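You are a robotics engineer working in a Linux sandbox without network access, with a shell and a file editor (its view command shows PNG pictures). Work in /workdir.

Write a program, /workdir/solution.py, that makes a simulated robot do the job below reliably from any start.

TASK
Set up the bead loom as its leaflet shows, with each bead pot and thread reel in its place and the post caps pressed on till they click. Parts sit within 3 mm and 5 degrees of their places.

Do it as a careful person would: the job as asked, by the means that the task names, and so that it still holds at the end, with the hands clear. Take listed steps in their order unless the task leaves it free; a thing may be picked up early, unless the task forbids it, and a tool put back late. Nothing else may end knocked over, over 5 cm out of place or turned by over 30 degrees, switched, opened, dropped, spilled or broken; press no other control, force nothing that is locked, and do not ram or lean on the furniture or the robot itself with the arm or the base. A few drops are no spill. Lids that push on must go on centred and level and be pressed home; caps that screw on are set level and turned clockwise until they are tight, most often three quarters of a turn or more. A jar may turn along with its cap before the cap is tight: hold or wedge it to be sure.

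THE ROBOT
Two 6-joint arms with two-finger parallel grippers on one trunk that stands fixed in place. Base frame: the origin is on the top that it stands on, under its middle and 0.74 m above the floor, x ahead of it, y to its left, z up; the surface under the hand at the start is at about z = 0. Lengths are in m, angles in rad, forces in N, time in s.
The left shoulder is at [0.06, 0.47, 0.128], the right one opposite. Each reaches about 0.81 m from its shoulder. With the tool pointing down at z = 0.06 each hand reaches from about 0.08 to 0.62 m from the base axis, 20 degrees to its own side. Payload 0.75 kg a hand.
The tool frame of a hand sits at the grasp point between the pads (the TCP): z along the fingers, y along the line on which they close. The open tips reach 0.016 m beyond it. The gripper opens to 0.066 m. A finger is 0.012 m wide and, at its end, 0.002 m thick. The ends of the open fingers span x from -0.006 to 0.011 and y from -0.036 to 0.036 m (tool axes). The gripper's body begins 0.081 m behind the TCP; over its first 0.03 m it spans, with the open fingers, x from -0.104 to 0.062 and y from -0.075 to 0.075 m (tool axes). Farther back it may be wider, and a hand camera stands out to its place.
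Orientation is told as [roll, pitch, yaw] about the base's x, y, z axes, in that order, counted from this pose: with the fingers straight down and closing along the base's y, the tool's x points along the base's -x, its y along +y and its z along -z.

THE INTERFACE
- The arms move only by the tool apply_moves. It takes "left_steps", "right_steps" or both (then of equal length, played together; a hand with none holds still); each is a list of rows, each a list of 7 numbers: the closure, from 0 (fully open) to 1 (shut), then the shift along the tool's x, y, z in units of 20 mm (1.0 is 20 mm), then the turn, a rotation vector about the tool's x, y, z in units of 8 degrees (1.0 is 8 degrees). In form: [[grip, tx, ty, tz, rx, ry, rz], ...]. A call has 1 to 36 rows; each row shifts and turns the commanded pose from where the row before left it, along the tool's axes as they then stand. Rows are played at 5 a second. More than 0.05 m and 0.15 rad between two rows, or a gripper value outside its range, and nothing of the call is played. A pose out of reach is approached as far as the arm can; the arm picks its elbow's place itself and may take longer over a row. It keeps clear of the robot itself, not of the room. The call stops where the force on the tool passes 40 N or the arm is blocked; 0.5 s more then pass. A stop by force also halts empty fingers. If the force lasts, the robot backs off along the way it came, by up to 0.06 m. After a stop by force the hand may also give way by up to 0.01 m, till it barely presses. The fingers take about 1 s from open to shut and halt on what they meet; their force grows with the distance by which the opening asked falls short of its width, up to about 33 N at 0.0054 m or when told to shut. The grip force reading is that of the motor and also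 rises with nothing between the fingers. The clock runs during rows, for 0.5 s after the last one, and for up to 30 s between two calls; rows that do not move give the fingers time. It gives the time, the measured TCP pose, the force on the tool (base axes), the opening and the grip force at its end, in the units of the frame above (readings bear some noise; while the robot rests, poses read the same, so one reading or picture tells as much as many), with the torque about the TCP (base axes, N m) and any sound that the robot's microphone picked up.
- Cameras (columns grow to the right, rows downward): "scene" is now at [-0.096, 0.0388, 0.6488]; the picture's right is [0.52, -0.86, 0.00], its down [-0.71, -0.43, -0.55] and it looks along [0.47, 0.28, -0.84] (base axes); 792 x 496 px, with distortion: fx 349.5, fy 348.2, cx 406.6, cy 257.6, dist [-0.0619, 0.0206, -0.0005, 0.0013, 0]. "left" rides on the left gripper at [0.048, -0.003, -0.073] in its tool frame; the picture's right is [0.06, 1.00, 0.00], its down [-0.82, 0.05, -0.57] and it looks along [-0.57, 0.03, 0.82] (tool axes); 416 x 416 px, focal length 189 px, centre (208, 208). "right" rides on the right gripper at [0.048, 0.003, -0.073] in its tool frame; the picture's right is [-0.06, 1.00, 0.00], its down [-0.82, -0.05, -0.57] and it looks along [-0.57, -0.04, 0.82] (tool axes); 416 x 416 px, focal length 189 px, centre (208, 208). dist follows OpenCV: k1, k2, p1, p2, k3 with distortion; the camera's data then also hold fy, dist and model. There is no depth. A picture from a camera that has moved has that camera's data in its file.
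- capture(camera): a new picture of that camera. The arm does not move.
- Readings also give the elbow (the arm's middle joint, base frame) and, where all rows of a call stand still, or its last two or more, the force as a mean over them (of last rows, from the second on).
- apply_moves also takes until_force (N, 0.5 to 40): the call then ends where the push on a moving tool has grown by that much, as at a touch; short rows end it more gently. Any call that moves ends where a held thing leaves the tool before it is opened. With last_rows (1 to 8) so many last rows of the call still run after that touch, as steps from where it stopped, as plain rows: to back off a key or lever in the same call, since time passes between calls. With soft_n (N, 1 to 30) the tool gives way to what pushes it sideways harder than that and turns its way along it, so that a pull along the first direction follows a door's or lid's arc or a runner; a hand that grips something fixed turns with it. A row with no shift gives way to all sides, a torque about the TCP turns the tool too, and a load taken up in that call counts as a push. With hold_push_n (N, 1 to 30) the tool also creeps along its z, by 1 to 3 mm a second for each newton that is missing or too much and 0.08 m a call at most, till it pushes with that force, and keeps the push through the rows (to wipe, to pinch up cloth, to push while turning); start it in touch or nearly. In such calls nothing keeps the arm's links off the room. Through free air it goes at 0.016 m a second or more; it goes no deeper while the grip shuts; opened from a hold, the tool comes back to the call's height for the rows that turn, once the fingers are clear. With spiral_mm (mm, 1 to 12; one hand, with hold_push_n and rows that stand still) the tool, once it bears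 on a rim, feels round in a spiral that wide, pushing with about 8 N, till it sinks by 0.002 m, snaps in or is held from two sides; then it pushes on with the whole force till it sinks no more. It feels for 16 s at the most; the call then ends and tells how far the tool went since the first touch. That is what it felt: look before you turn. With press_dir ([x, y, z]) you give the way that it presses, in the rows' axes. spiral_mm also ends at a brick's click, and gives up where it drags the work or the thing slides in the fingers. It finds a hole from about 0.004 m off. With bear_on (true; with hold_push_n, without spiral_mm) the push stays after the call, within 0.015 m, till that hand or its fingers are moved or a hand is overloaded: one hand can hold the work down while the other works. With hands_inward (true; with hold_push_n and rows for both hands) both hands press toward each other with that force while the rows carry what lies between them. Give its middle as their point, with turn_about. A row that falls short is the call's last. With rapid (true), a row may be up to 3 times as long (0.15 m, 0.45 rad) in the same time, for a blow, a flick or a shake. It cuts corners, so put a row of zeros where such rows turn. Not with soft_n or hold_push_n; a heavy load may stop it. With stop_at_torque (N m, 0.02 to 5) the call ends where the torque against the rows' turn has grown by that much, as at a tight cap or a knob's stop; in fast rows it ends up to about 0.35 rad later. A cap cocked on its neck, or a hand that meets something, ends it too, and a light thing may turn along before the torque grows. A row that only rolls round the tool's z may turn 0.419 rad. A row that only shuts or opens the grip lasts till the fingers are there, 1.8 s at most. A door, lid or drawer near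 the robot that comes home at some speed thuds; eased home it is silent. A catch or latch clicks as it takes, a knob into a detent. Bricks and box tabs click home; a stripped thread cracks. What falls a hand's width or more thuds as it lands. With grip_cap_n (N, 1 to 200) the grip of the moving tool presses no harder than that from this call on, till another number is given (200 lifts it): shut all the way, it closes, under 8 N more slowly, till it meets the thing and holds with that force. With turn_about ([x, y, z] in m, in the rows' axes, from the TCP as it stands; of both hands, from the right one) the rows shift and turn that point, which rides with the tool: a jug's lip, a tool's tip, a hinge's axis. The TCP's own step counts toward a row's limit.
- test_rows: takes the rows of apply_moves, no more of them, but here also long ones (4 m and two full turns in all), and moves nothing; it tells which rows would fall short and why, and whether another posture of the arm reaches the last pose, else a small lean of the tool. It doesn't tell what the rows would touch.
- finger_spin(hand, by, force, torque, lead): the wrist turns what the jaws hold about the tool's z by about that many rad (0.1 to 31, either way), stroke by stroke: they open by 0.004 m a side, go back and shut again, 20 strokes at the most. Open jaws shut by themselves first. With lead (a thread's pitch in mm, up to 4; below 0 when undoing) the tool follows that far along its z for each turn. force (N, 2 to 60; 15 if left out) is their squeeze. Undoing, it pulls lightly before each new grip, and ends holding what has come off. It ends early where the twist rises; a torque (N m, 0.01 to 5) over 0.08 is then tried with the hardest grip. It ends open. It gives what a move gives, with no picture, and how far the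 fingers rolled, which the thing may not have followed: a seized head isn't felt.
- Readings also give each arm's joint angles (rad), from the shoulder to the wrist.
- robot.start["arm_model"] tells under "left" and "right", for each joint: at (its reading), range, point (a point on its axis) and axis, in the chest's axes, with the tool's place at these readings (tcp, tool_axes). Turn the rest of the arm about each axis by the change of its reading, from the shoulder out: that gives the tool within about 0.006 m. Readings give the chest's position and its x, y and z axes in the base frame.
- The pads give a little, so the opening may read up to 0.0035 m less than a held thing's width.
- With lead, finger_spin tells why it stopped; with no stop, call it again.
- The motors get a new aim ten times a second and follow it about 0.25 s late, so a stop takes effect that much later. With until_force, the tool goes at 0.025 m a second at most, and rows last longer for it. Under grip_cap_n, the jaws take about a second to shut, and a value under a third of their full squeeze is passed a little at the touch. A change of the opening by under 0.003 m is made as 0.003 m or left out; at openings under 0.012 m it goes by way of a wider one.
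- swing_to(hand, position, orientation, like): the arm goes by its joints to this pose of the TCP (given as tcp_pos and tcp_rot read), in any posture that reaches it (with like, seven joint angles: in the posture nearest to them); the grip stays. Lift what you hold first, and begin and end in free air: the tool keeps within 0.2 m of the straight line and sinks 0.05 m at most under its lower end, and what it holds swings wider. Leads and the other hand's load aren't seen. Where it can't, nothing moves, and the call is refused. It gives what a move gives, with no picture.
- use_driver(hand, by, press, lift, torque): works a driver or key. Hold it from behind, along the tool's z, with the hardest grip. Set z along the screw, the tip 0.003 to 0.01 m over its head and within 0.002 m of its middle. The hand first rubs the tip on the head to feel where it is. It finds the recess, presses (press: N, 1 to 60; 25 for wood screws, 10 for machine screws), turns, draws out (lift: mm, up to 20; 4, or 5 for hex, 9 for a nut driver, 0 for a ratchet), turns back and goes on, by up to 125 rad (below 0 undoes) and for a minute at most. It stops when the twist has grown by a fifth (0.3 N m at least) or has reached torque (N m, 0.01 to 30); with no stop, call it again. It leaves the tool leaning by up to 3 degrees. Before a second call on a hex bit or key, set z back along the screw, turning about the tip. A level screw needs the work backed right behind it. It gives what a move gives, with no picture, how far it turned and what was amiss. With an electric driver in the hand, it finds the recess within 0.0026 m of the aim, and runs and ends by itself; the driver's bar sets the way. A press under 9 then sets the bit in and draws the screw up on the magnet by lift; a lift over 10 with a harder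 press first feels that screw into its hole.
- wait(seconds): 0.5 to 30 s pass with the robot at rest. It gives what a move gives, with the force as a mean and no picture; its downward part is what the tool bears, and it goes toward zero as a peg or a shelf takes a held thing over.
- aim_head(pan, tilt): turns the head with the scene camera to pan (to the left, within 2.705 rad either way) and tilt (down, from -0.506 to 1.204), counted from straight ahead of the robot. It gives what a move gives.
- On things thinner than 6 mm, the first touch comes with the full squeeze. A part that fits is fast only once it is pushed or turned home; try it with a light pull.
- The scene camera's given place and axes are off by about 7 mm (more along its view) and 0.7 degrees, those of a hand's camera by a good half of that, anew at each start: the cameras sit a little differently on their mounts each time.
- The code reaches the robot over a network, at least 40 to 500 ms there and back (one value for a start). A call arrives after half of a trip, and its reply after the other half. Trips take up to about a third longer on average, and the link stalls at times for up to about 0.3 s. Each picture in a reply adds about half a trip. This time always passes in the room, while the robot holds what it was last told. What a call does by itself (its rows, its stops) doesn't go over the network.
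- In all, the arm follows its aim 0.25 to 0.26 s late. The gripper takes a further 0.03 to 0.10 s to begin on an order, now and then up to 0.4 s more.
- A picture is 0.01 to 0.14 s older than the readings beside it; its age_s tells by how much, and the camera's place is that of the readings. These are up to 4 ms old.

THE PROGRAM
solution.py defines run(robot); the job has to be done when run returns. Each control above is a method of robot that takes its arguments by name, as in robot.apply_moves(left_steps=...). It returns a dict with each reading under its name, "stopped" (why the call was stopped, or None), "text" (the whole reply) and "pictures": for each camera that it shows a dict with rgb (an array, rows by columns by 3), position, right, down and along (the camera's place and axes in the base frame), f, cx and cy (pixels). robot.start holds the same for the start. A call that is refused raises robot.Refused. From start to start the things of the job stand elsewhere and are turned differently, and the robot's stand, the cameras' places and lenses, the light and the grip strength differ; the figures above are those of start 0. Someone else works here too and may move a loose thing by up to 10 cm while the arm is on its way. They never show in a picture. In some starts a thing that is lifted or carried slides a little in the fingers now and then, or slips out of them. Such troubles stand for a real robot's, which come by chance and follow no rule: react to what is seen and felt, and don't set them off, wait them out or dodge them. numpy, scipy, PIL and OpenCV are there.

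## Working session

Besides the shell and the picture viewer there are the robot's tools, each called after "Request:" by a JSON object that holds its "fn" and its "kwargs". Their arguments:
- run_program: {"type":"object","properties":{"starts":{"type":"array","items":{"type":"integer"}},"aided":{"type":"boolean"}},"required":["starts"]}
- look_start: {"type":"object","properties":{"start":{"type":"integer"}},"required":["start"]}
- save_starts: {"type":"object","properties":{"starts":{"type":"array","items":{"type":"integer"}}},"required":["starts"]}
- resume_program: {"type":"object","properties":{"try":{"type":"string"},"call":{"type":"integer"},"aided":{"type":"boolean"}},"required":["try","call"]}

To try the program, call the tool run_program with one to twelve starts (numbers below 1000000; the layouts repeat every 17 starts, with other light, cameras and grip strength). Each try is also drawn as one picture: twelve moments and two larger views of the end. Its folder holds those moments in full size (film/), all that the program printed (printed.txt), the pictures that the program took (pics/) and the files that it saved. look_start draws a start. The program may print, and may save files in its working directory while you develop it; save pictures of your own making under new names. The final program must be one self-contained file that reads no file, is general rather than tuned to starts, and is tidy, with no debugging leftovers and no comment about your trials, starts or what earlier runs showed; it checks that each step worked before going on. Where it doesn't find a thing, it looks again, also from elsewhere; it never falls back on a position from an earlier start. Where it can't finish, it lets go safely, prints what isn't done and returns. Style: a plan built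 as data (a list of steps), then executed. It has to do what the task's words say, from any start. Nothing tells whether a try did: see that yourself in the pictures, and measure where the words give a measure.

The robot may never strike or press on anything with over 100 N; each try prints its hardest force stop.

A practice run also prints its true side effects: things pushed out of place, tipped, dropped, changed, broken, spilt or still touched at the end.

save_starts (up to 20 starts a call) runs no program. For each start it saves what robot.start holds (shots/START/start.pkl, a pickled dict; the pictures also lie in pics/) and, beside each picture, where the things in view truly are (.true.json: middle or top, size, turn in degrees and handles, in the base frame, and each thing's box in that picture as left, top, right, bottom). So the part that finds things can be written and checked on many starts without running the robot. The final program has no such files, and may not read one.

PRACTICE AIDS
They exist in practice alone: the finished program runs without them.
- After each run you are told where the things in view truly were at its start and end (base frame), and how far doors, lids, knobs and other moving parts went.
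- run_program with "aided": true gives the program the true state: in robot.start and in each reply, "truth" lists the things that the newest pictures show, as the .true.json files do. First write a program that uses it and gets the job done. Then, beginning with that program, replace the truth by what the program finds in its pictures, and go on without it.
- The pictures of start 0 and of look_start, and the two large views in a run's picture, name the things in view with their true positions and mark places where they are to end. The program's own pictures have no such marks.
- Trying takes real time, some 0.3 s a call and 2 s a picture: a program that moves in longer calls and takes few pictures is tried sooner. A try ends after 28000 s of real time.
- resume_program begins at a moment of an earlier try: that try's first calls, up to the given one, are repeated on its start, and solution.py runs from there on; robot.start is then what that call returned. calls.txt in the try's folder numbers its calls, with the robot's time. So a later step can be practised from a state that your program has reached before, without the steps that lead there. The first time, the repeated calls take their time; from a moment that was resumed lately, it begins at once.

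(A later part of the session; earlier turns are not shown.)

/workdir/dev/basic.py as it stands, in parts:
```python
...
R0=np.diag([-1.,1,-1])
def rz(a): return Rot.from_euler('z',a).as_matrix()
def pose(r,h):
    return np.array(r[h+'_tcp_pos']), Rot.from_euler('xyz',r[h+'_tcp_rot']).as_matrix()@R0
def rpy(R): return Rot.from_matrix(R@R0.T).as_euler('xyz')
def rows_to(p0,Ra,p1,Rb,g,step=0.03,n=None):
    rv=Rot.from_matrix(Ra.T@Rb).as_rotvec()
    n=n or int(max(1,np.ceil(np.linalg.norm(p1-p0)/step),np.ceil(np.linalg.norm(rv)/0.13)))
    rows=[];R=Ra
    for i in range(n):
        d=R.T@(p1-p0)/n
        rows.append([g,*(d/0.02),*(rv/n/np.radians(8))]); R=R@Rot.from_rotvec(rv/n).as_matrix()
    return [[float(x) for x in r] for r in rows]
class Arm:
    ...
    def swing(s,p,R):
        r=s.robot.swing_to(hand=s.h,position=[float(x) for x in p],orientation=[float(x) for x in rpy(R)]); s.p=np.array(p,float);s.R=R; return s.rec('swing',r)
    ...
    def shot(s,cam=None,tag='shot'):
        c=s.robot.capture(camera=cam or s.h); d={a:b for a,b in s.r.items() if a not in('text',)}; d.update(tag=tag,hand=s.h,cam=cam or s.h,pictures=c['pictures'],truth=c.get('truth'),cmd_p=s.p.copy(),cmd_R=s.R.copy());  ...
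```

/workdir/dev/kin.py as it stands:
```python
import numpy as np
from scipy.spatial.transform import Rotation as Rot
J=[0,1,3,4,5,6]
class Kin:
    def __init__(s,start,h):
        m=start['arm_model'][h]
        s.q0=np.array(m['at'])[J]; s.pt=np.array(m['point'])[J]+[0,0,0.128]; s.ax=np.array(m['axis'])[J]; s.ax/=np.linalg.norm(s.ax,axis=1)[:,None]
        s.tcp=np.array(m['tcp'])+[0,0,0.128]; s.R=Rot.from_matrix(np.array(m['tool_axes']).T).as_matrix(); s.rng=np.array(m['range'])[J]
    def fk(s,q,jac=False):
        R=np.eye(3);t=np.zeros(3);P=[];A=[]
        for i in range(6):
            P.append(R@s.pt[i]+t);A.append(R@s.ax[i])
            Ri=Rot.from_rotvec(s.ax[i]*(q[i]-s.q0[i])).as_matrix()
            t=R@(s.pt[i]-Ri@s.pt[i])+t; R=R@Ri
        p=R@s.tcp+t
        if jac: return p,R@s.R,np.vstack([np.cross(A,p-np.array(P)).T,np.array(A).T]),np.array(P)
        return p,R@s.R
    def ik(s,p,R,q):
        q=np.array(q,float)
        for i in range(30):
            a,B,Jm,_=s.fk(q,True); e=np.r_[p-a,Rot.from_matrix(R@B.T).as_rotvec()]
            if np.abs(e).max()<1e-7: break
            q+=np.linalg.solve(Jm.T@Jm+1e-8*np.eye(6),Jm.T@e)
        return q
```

```bash
cd /workdir; cat > dev/mont.py <<'EOF'
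import cv2,pickle,numpy as np
def mont(ims,path,cols=4,size=None,labels=None):
    ims=[np.ascontiguousarray(i[:,:,::-1]) for i in ims]
    if size: ims=[cv2.resize(i,(size,int(size*i.shape[0]/i.shape[1])),interpolation=cv2.INTER_CUBIC if size>i.shape[1] else cv2.INTER_AREA) for i in ims]
    h=max(i.shape[0] for i in ims);w=max(i.shape[1] for i in ims)
    ims=[np.pad(i,((0,h-i.shape[0]),(0,w-i.shape[1]),(0,0))) for i in ims]
    if labels:
        for i,l in zip(ims,labels): cv2.putText(i,str(l),(3,14),0,0.45,(255,255,0),1,cv2.LINE_AA)
    while len(ims)%cols: ims.append(ims[0]*0)
    cv2.imwrite(path,np.vstack([np.hstack(ims[i:i+cols]) for i in range(0,len(ims),cols)]))
def shots(run,pre=''):
    L=pickle.load(open(f'/workdir/runs/{run}/log.pkl','rb'))
    return [r for r in L[1:] if 'cam' in r and r['tag'].startswith(pre)]
def rgb(r): return r['pictures'][r['cam']]['rgb']
EOF
python3 -c "
import sys; sys.path.insert(0,'dev')
from mont import *
S=shots('005_start9','pre')[:3]+shots('005_start14','pre')[:3]+shots('005_start14','under')[:6]
mont([rgb(r) for r in S],'tmp/a.png',4,400,[r['tag'] for r in S])
for r in S[:6]: print(r['tag'],r['left_tcp_pos'],r['left_tcp_rot'])
"
```

```text
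pre slotted post [0.1261, 0.1929, 0.0623] [0.011, 0.014, -0.557]
pre warp comb [0.4078, 0.5293, 0.0706] [0.047, -0.007, -0.82]
pre thread reel [0.5033, 0.1603, 0.0465] [0.047, -0.08, -0.45]
pre slotted post [0.1778, 0.1382, 0.0476] [-0.009, 0.012, -2.011]
pre warp comb [0.3977, 0.49, 0.0434] [0.003, 0.004, 0.787]
pre thread reel [0.439, 0.2681, 0.0279] [-0.002, 0.01, -0.49]
```

View /workdir/tmp/a.png

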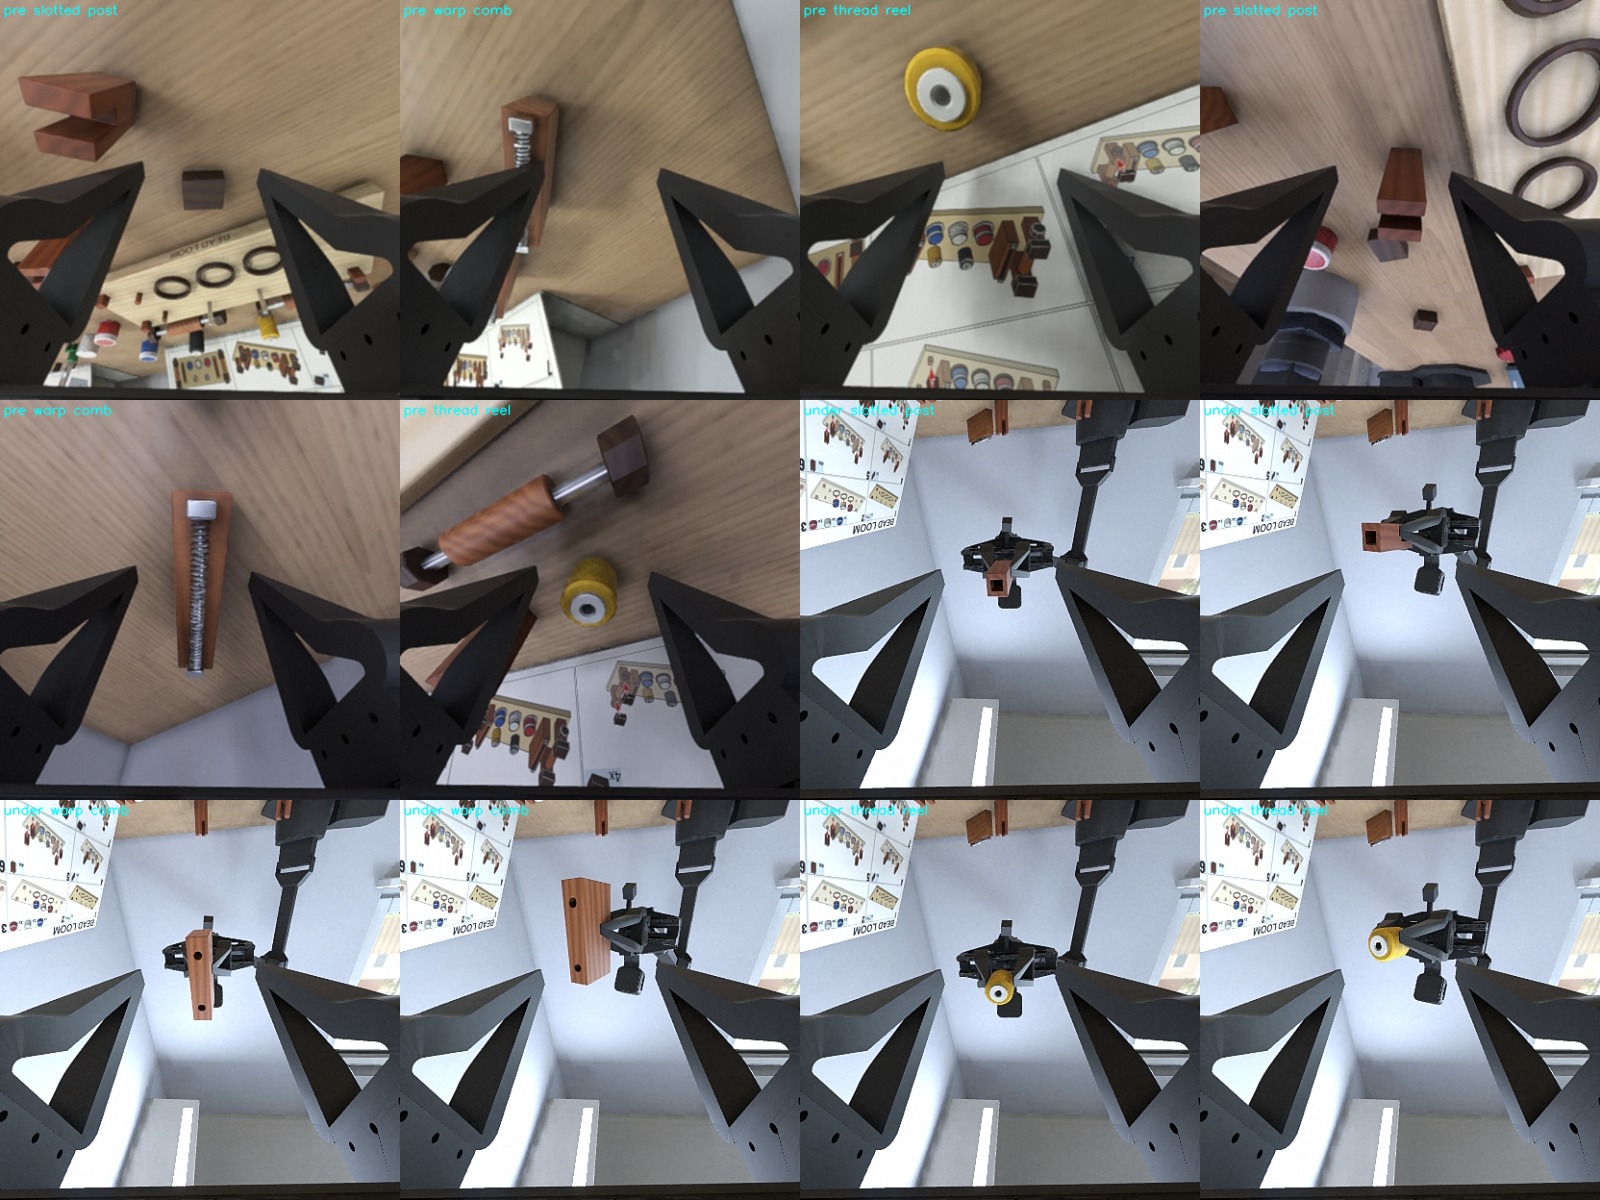

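```bash
cd /workdir; python3 -c "
import sys; sys.path.insert(0,'dev')
from basic import *
np.set_printoptions(precision=3,suppress=True,linewidth=200)
L=pickle.load(open('runs/005_start9/log.pkl','rb'))
for r in L[1:16]:
    if 'cam' in r: continue
    h=r['hand'];p,R=pose(r,h)
    print(r['tag'],h,r['cmd_p'],p,rpy(r['cmd_R']),rpy(R),r[h+'_joint angles'],r['stopped'],[(k,v) for k,v in r.items() if k not in L[0] and k not in('tag','hand','cmd_p','cmd_R','left_mean force','right_mean force')])
" | cut -c1-420
```

```text
swing right [ 0.3  -0.3   0.25] [ 0.305 -0.3    0.242] [0.  0.  0.5] [-0.003  0.023  0.494] [0.609, -0.187, 0.0, 1.73, 0.0, 1.621, 0.113] None []
go right [ 0.3  -0.12  0.25] [ 0.301 -0.122  0.243] [ 0.    -1.45   1.571] [ 0.028 -1.431  1.534] [0.56, -0.099, 0.0, 2.239, 1.77, 1.019, -2.152] None [("right joints allow a turn about the tool's z of", [5.061, -0.873])]
swing left [0.3 0.3 0.2] [0.299 0.302 0.2  ] [0. 0. 0.] [0.003 0.005 0.001] [0.613, -0.211, 0.0, 1.895, 0.002, 1.464, 0.614] None []
go left [0.073 0.16  0.15 ] [0.125 0.198 0.159] [ 0.     0.    -0.716] [ 0.009  0.011 -0.545] [1.335, -0.22, 0.0, 2.044, 0.002, 1.332, 0.789] None [('left hand out of reach, approached as far as the arm can', "row 8 (row 8: the arm would meet the robot's body; short by 0.009 m and 0.017 rad)"), ("left joints allow a turn about the tool's z of", [0.0, -2.269])]
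go left [0.073 0.16  0.1  ] [0.125 0.193 0.111] [0.    0.    0.084] [0.005 0.002 0.243] [1.339, -0.157, 0.0, 2.15, 0.002, 1.155, 1.578] None [("left joints allow a turn about the tool's z of", [4.538, -1.396])]
go left [0.073 0.16  0.1  ] [0.125 0.193 0.11 ] [ 0.     0.    -1.516] [-0.001  0.005 -1.351] [1.337, -0.155, 0.0, 2.152, 0.002, 1.152, -0.016] None [("left joints allow a turn about the tool's z of", [2.967, -2.967])]
go left [0.073 0.16  0.09 ] [0.125 0.193 0.103] [ 0.     0.    -0.716] [ 0.     0.002 -0.562] [1.339, -0.148, 0.0, 2.171, 0.002, 1.121, 0.775] None [("left joints allow a turn about the tool's z of", [0.873, -2.269])]
go left [0.021 0.127 0.077] [0.125 0.193 0.102] [ 0.     0.    -0.716] [ 0.001  0.005 -0.56 ] [1.339, -0.145, 0.0, 2.171, 0.002, 1.121, 0.777] None [('left hand out of reach, approached as far as the arm can', "row 1 (row 1: the arm would meet the robot's body; short by 0.02 m and 0.0 rad)"), ("left joints allow a turn about the tool's z of", [0.873, -2.269])]
go left [0.073 0.16  0.05 ] [0.167 0.233 0.069] [ 0.     0.    -0.716] [ 0.014  0.026 -0.557] [1.145, -0.147, 0.0, 2.299, 0.003, 1.019, 0.585] None [("left joints allow a turn about the tool's z of", [3.491, -2.443])]
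go left [-0.021  0.087  0.031] [0.126 0.193 0.062] [ 0.     0.    -0.716] [ 0.011  0.014 -0.557] [1.335, -0.061, 0.0, 2.231, 0.003, 0.991, 0.775] None [('left hand out of reach, approached as far as the arm can', "row 3 (row 3: the arm would meet the robot's body; short by 0.009 m and 0.0 rad)"), ("left joints allow a turn about the tool's z of", [3.84, -2.269])]
```

```bash
cd /workdir; cat > solution.py <<'EOF'
import sys; sys.path.insert(0,'/workdir/dev')
from basic import *
from kin import *
def run(robot):
    log=[robot.start]
    f=open('out.txt','w')
    for h,sg in(('left',1),('right',-1)):
        A=Arm(robot,h,log)
        A.swing([0.3,0.35*sg,0.2],R0)
    for h,sg in(('left',1),('right',-1)):
        def test(poses):
            p,R=np.array([0.3,0.35*sg,0.2]),R0; rows=[]
            for q,S in poses:
                rows+=rows_to(p,R,np.array(q),S,0,n=1); p,R=np.array(q),S
            return robot.test_rows(**{h+'_steps':rows})['text']
        for r in (0.16,0.22,0.3,0.38,0.45):
          for z in (0.04,0.15):
            for dy in (0,1.57):
              if h=='right' and (z>0.1 or dy): continue
              poses=[([0.06+r*np.cos(w),sg*(0.47-r*np.sin(w)),z],rz(-sg*w+dy)@R0) for w in np.arange(0.8,2.01,0.1)]
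              print(h,r,z,dy,test(poses),file=f)
    f.close()
EOF
```

```text
(no output)
```

Request:
{"fn": "run_program", "kwargs": {"starts": [9]}}

```text
start 9: the program ran to its end; ended at 7 s after 27 calls; force stops 0; side effects: none; picture: runs/006_start9/film.png
truly, at the start (base frame, m): loom base middle [0.286, 0.142, 0.024], turned -92.0 degrees; slotted post middle [0.073, 0.16, 0.032], turned -41.0 degrees; slotted post middle [0.136, 0.061, 0.032], turned -28.0 degrees; slotted post middle [0.324, 0.417, 0.032], turned -147.0 degrees; slotted post middle [0.186, 0.434, 0.032], turned 89.0 degrees; warp roller middle [0.394, 0.229, 0.012], turned 5.0 degrees; warp comb middle [0.431, 0.37, 0.03], turned -152.0 degrees; warp roller middle [0.392, 0.025, 0.012], turned 3.0 degrees; warp comb middle [0.382, 0.508, 0.03], turned -148.0 degrees; red bead pot middle [0.34, -0.1, 0.014], turned -58.0 degrees; white bead pot middle [0.371, -0.176, 0.014], turned 100.0 degrees; blue bead pot middle [0.459, -0.1, 0.014], turned -5.0 degrees; black thread reel middle [0.451, 0.016, 0.019], turned -62.0 degrees; yellow thread reel middle [0.456, 0.152, 0.019], turned -20.0 degrees; post cap middle [0.159, 0.179, 0.008], turned 63.0 degrees; post cap middle [0.049, -0.092, 0.008], turned 168.0 degrees
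truly, at the end (base frame, m): loom base middle [0.286, 0.142, 0.024], turned -92.0 degrees; slotted post middle [0.073, 0.16, 0.032], turned -41.0 degrees; slotted post middle [0.136, 0.061, 0.032], turned -28.0 degrees; slotted post middle [0.324, 0.417, 0.032], turned -147.0 degrees; slotted post middle [0.186, 0.434, 0.032], turned 89.0 degrees; warp roller middle [0.394, 0.229, 0.012], turned 5.0 degrees; warp comb middle [0.431, 0.37, 0.03], turned -152.0 degrees; warp roller middle [0.392, 0.025, 0.012], turned 3.0 degrees; warp comb middle [0.382, 0.508, 0.03], turned -148.0 degrees; red bead pot middle [0.34, -0.1, 0.014], turned -58.0 degrees; white bead pot middle [0.371, -0.176, 0.014], turned 100.0 degrees; blue bead pot middle [0.459, -0.1, 0.014], turned -5.0 degrees; black thread reel middle [0.451, 0.016, 0.019], turned -62.0 degrees; yellow thread reel middle [0.456, 0.152, 0.019], turned -20.0 degrees; post cap middle [0.159, 0.179, 0.008], turned 63.0 degrees; post cap middle [0.049, -0.092, 0.008], turned 168.0 degrees
```

```bash
cd /workdir; cat runs/006_start9/out.txt | cut -c1-330
```

```text
left 0.16 0.04 0 left hand would fall short: row 7, 8, 9, 10, 11, 12, 13 (row 7: the arm would meet the robot's body; short by 0.01 m and 0.07 rad; no clear posture reaches the last pose from here)
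left 0.16 0.04 1.57 left hand would fall short: row 1, 2, 3, 4, 5, 6, 7, 8, 9, 10, 11, 12, 13 (row 1: the arm would meet the robot's body; short by 0.02 m and 0.07 rad; no clear posture reaches the last pose from here)
left 0.16 0.15 0 left hand would fall short: row 7, 8, 9, 10, 11, 12, 13 (row 7: the arm would meet the robot's body; short by 0.01 m and 0.07 rad; no clear posture reaches the last pose from here; it does with the tool turned by [-0.175, 0.489, 0.0] rad about the base axes)
left 0.16 0.15 1.57 left hand would fall short: row 7, 8, 9, 10, 11, 12, 13 (row 7: the arm would meet the robot's body; short by 0.01 m and 0.07 rad; no clear posture reaches the last pose from here; it does with the tool turned by [-0.175, 0.489, 0.0] rad about the base axes)
left 0.22 0.04 0 left hand would fall short: row 7, 8, 9, 10, 11, 12, 13 (row 7: the arm would meet the robot's body; short by 0.014 m and 0.07 rad; no clear posture reaches the last pose from here)
left 0.22 0.04 1.57 left hand would fall short: row 7, 8, 9, 10, 11, 12, 13 (row 7: the arm would meet the robot's body; short by 0.014 m and 0.07 rad; no clear posture reaches the last pose from here)
left 0.22 0.15 0 left hand would fall short: row 7, 8, 9, 10, 11, 12, 13 (row 7: the arm would meet the robot's body; short by 0.014 m and 0.07 rad; no clear posture reaches the last pose from here)
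left 0.22 0.15 1.57 left hand would fall short: row 7, 8, 9, 10, 11, 12, 13 (row 7: the arm would meet the robot's body; short by 0.014 m and 0.07 rad; no clear posture reaches the last pose from here)
left 0.3 0.04 0 left hand would fall short: row 7, 8, 9, 10, 11, 12, 13 (row 7: the arm would meet the robot's body; short by 0.019 m and 0.07 rad; no clear posture reaches the last pose from here)
left 0.3 0.04 1.57 left hand would fall short: row 7, 8, 9, 10, 11, 12, 13 (row 7: the arm would meet the robot's body; short by 0.019 m and 0.07 rad; no clear posture reaches the last pose from here)
left 0.3 0.15 0 left hand would fall short: row 7, 8, 9, 10, 11, 12, 13 (row 7: the arm would meet the robot's body; short by 0.019 m and 0.07 rad; no clear posture reaches the last pose from here)
left 0.3 0.15 1.57 left hand would fall short: row 7, 8, 9, 10, 11, 12, 13 (row 7: the arm would meet the robot's body; short by 0.019 m and 0.07 rad; no clear posture reaches the last pose from here)
left 0.38 0.04 0 left hand would fall short: row 7, 8, 9, 10, 11, 12, 13 (row 7: the arm would meet the robot's body; short by 0.023 m and 0.052 rad; no clear posture reaches the last pose from here)
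left 0.38 0.04 1.57 left hand would fall short: row 7, 8, 9, 10, 11, 12, 13 (row 7: the arm would meet the robot's body; short by 0.023 m and 0.052 rad; no clear posture reaches the last pose from here)
left 0.38 0.15 0 left hand would fall short: row 7, 8, 9, 10, 11, 12, 13 (row 7: the arm would meet the robot's body; short by 0.023 m and 0.052 rad; no clear posture reaches the last pose from here)
left 0.38 0.15 1.57 left hand would fall short: row 7, 8, 9, 10, 11, 12, 13 (row 7: the arm would meet the robot's body; short by 0.023 m and 0.052 rad; no clear posture reaches the last pose from here)
left 0.45 0.04 0 left hand would fall short: row 7, 8, 9, 10, 11, 12, 13 (row 7: the arm would meet the robot's body; short by 0.027 m and 0.052 rad; no clear posture reaches the last pose from here)
left 0.45 0.04 1.57 left hand would fall short: row 7, 8, 9, 10, 11, 12, 13 (row 7: the arm would meet the robot's body; short by 0.027 m and 0.052 rad; no clear posture reaches the last pose from here)
left 0.45 0.15 0 left hand would fall short: row 7, 8, 9, 10, 11, 12, 13 (row 7: the arm would meet the robot's body; short by 0.027 m and 0.052 rad; no clear posture reaches the last pose from here)
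left 0.45 0.15 1.57 left hand would fall short: row 7, 8, 9, 10, 11, 12, 13 (row 7: the arm would meet the robot's body; short by 0.027 m and 0.052 rad; no clear posture reaches the last pose from here)
right 0.16 0.04 0 right hand would fall short: row 7, 8, 9, 10, 11, 12, 13 (row 7: the arm would meet the robot's body; short by 0.01 m and 0.07 rad; no clear posture reaches the last pose from here)
right 0.22 0.04 0 right hand would fall short: row 7, 8, 9, 10, 11, 12, 13 (row 7: the arm would meet the robot's body; short by 0.014 m and 0.07 rad; no clear posture reaches the last pose from here)
right 0.3 0.04 0 right hand would fall short: row 7, 8, 9, 10, 11, 12, 13 (row 7: the arm would meet the robot's body; short by 0.018 m and 0.052 rad; no clear posture reaches the last pose from here)
right 0.38 0.04 0 right hand would fall short: row 7, 8, 9, 10, 11, 12, 13 (row 7: the arm would meet the robot's body; short by 0.023 m and 0.052 rad; no clear posture reaches the last pose from here)
right 0.45 0.04 0 right hand would fall short: row 7, 8, 9, 10, 11, 12, 13 (row 7: the arm would meet the robot's body; short by 0.027 m and 0.052 rad; no clear posture reaches the last pose from here)
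```

```bash
cd /workdir
python3 -c "
import sys; sys.path.insert(0,'dev')
from mont import *
A=shots('005_start14')
S=[r for r in A if r['tag'] in('part slotted post',)][1:3]+[r for r in A if r['tag'] in('held slotted post',)]+[r for r in A if r['tag'] in('part warp comb',)][1:2]+[r for r in A if r['tag'] in('held warp comb','held thread reel')]
mont([rgb(r)[40:330,60:350] for r in S],'tmp/a.png',3,540,[r['tag'] for r in S])
"
```

```text
(no output)
```

View /workdir/tmp/a.png

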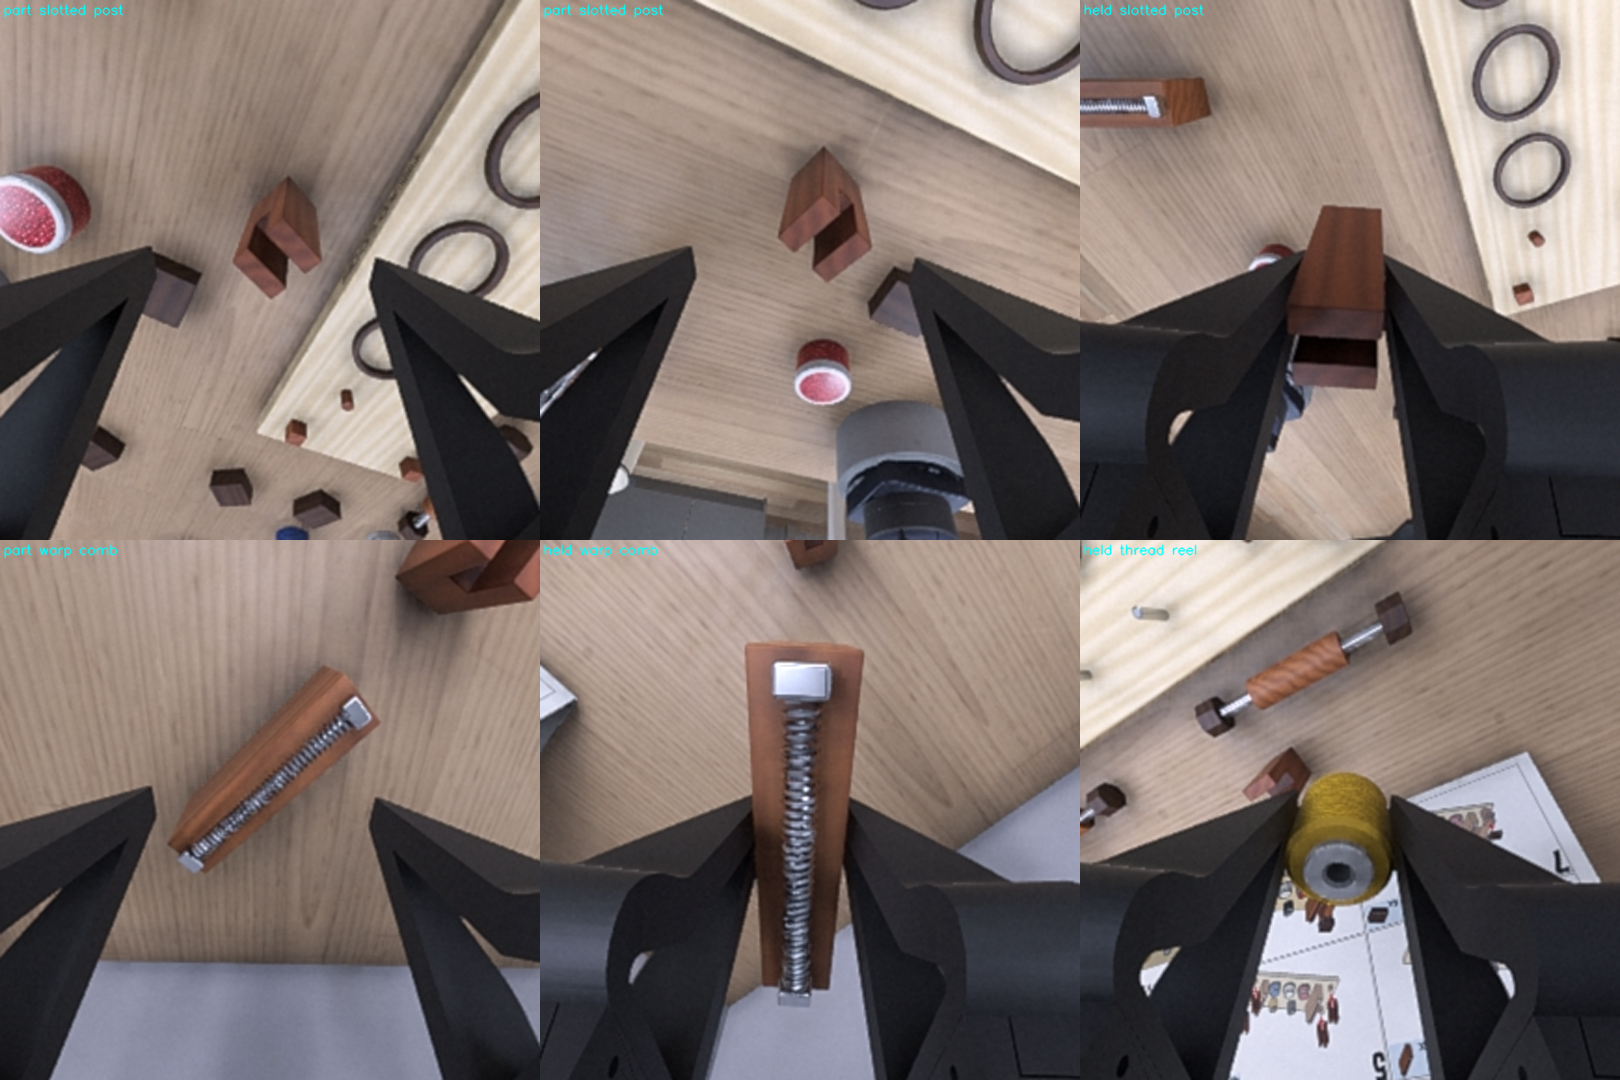

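```bash
cd /workdir; python3 -c "
import cv2,pickle,numpy as np
c=pickle.load(open('shots/11/start.pkl','rb'))['pictures']['scene']
Rm=np.array([c['right'],c['down'],c['along']])
a=np.radians(-86);B=np.array([[np.cos(a),-np.sin(a),0],[np.sin(a),np.cos(a),0],[0,0,1]])
x,y=np.meshgrid(np.arange(-200,200,0.33)/1000,np.arange(100,-100,-0.33)/1000)
P=np.stack([x,y,x*0+0.016],-1).reshape(-1,3)@B.T+[0.278,0.084,0]
uv,_=cv2.projectPoints((P-c['position'])@Rm.T,np.zeros(3),np.zeros(3),np.array([[c['f'],0,c['cx']],[0,c['fy'],c['cy']],[0,0,1]]),c['dist'])
uv=uv.reshape(*x.shape,2).astype(np.float32)
im=cv2.remap(c['rgb'][:,:,::-1],uv[...,0],uv[...,1],cv2.INTER_CUBIC)
for k in range(-200,200,20):
    cv2.line(im,(int((k+200)/0.33),0),(int((k+200)/0.33),12),(255,255,0)); cv2.putText(im,str(k),(int((k+200)/0.33),24),0,0.4,(255,255,0))
for k in range(-100,100,20):
    cv2.line(im,(0,int((100-k)/0.33)),(12,int((100-k)/0.33)),(255,255,0)); cv2.putText(im,str(k),(14,int((100-k)/0.33)),0,0.4,(255,255,0))
cv2.imwrite('tmp/a.png',im)
"
```

```text
(no output)
```

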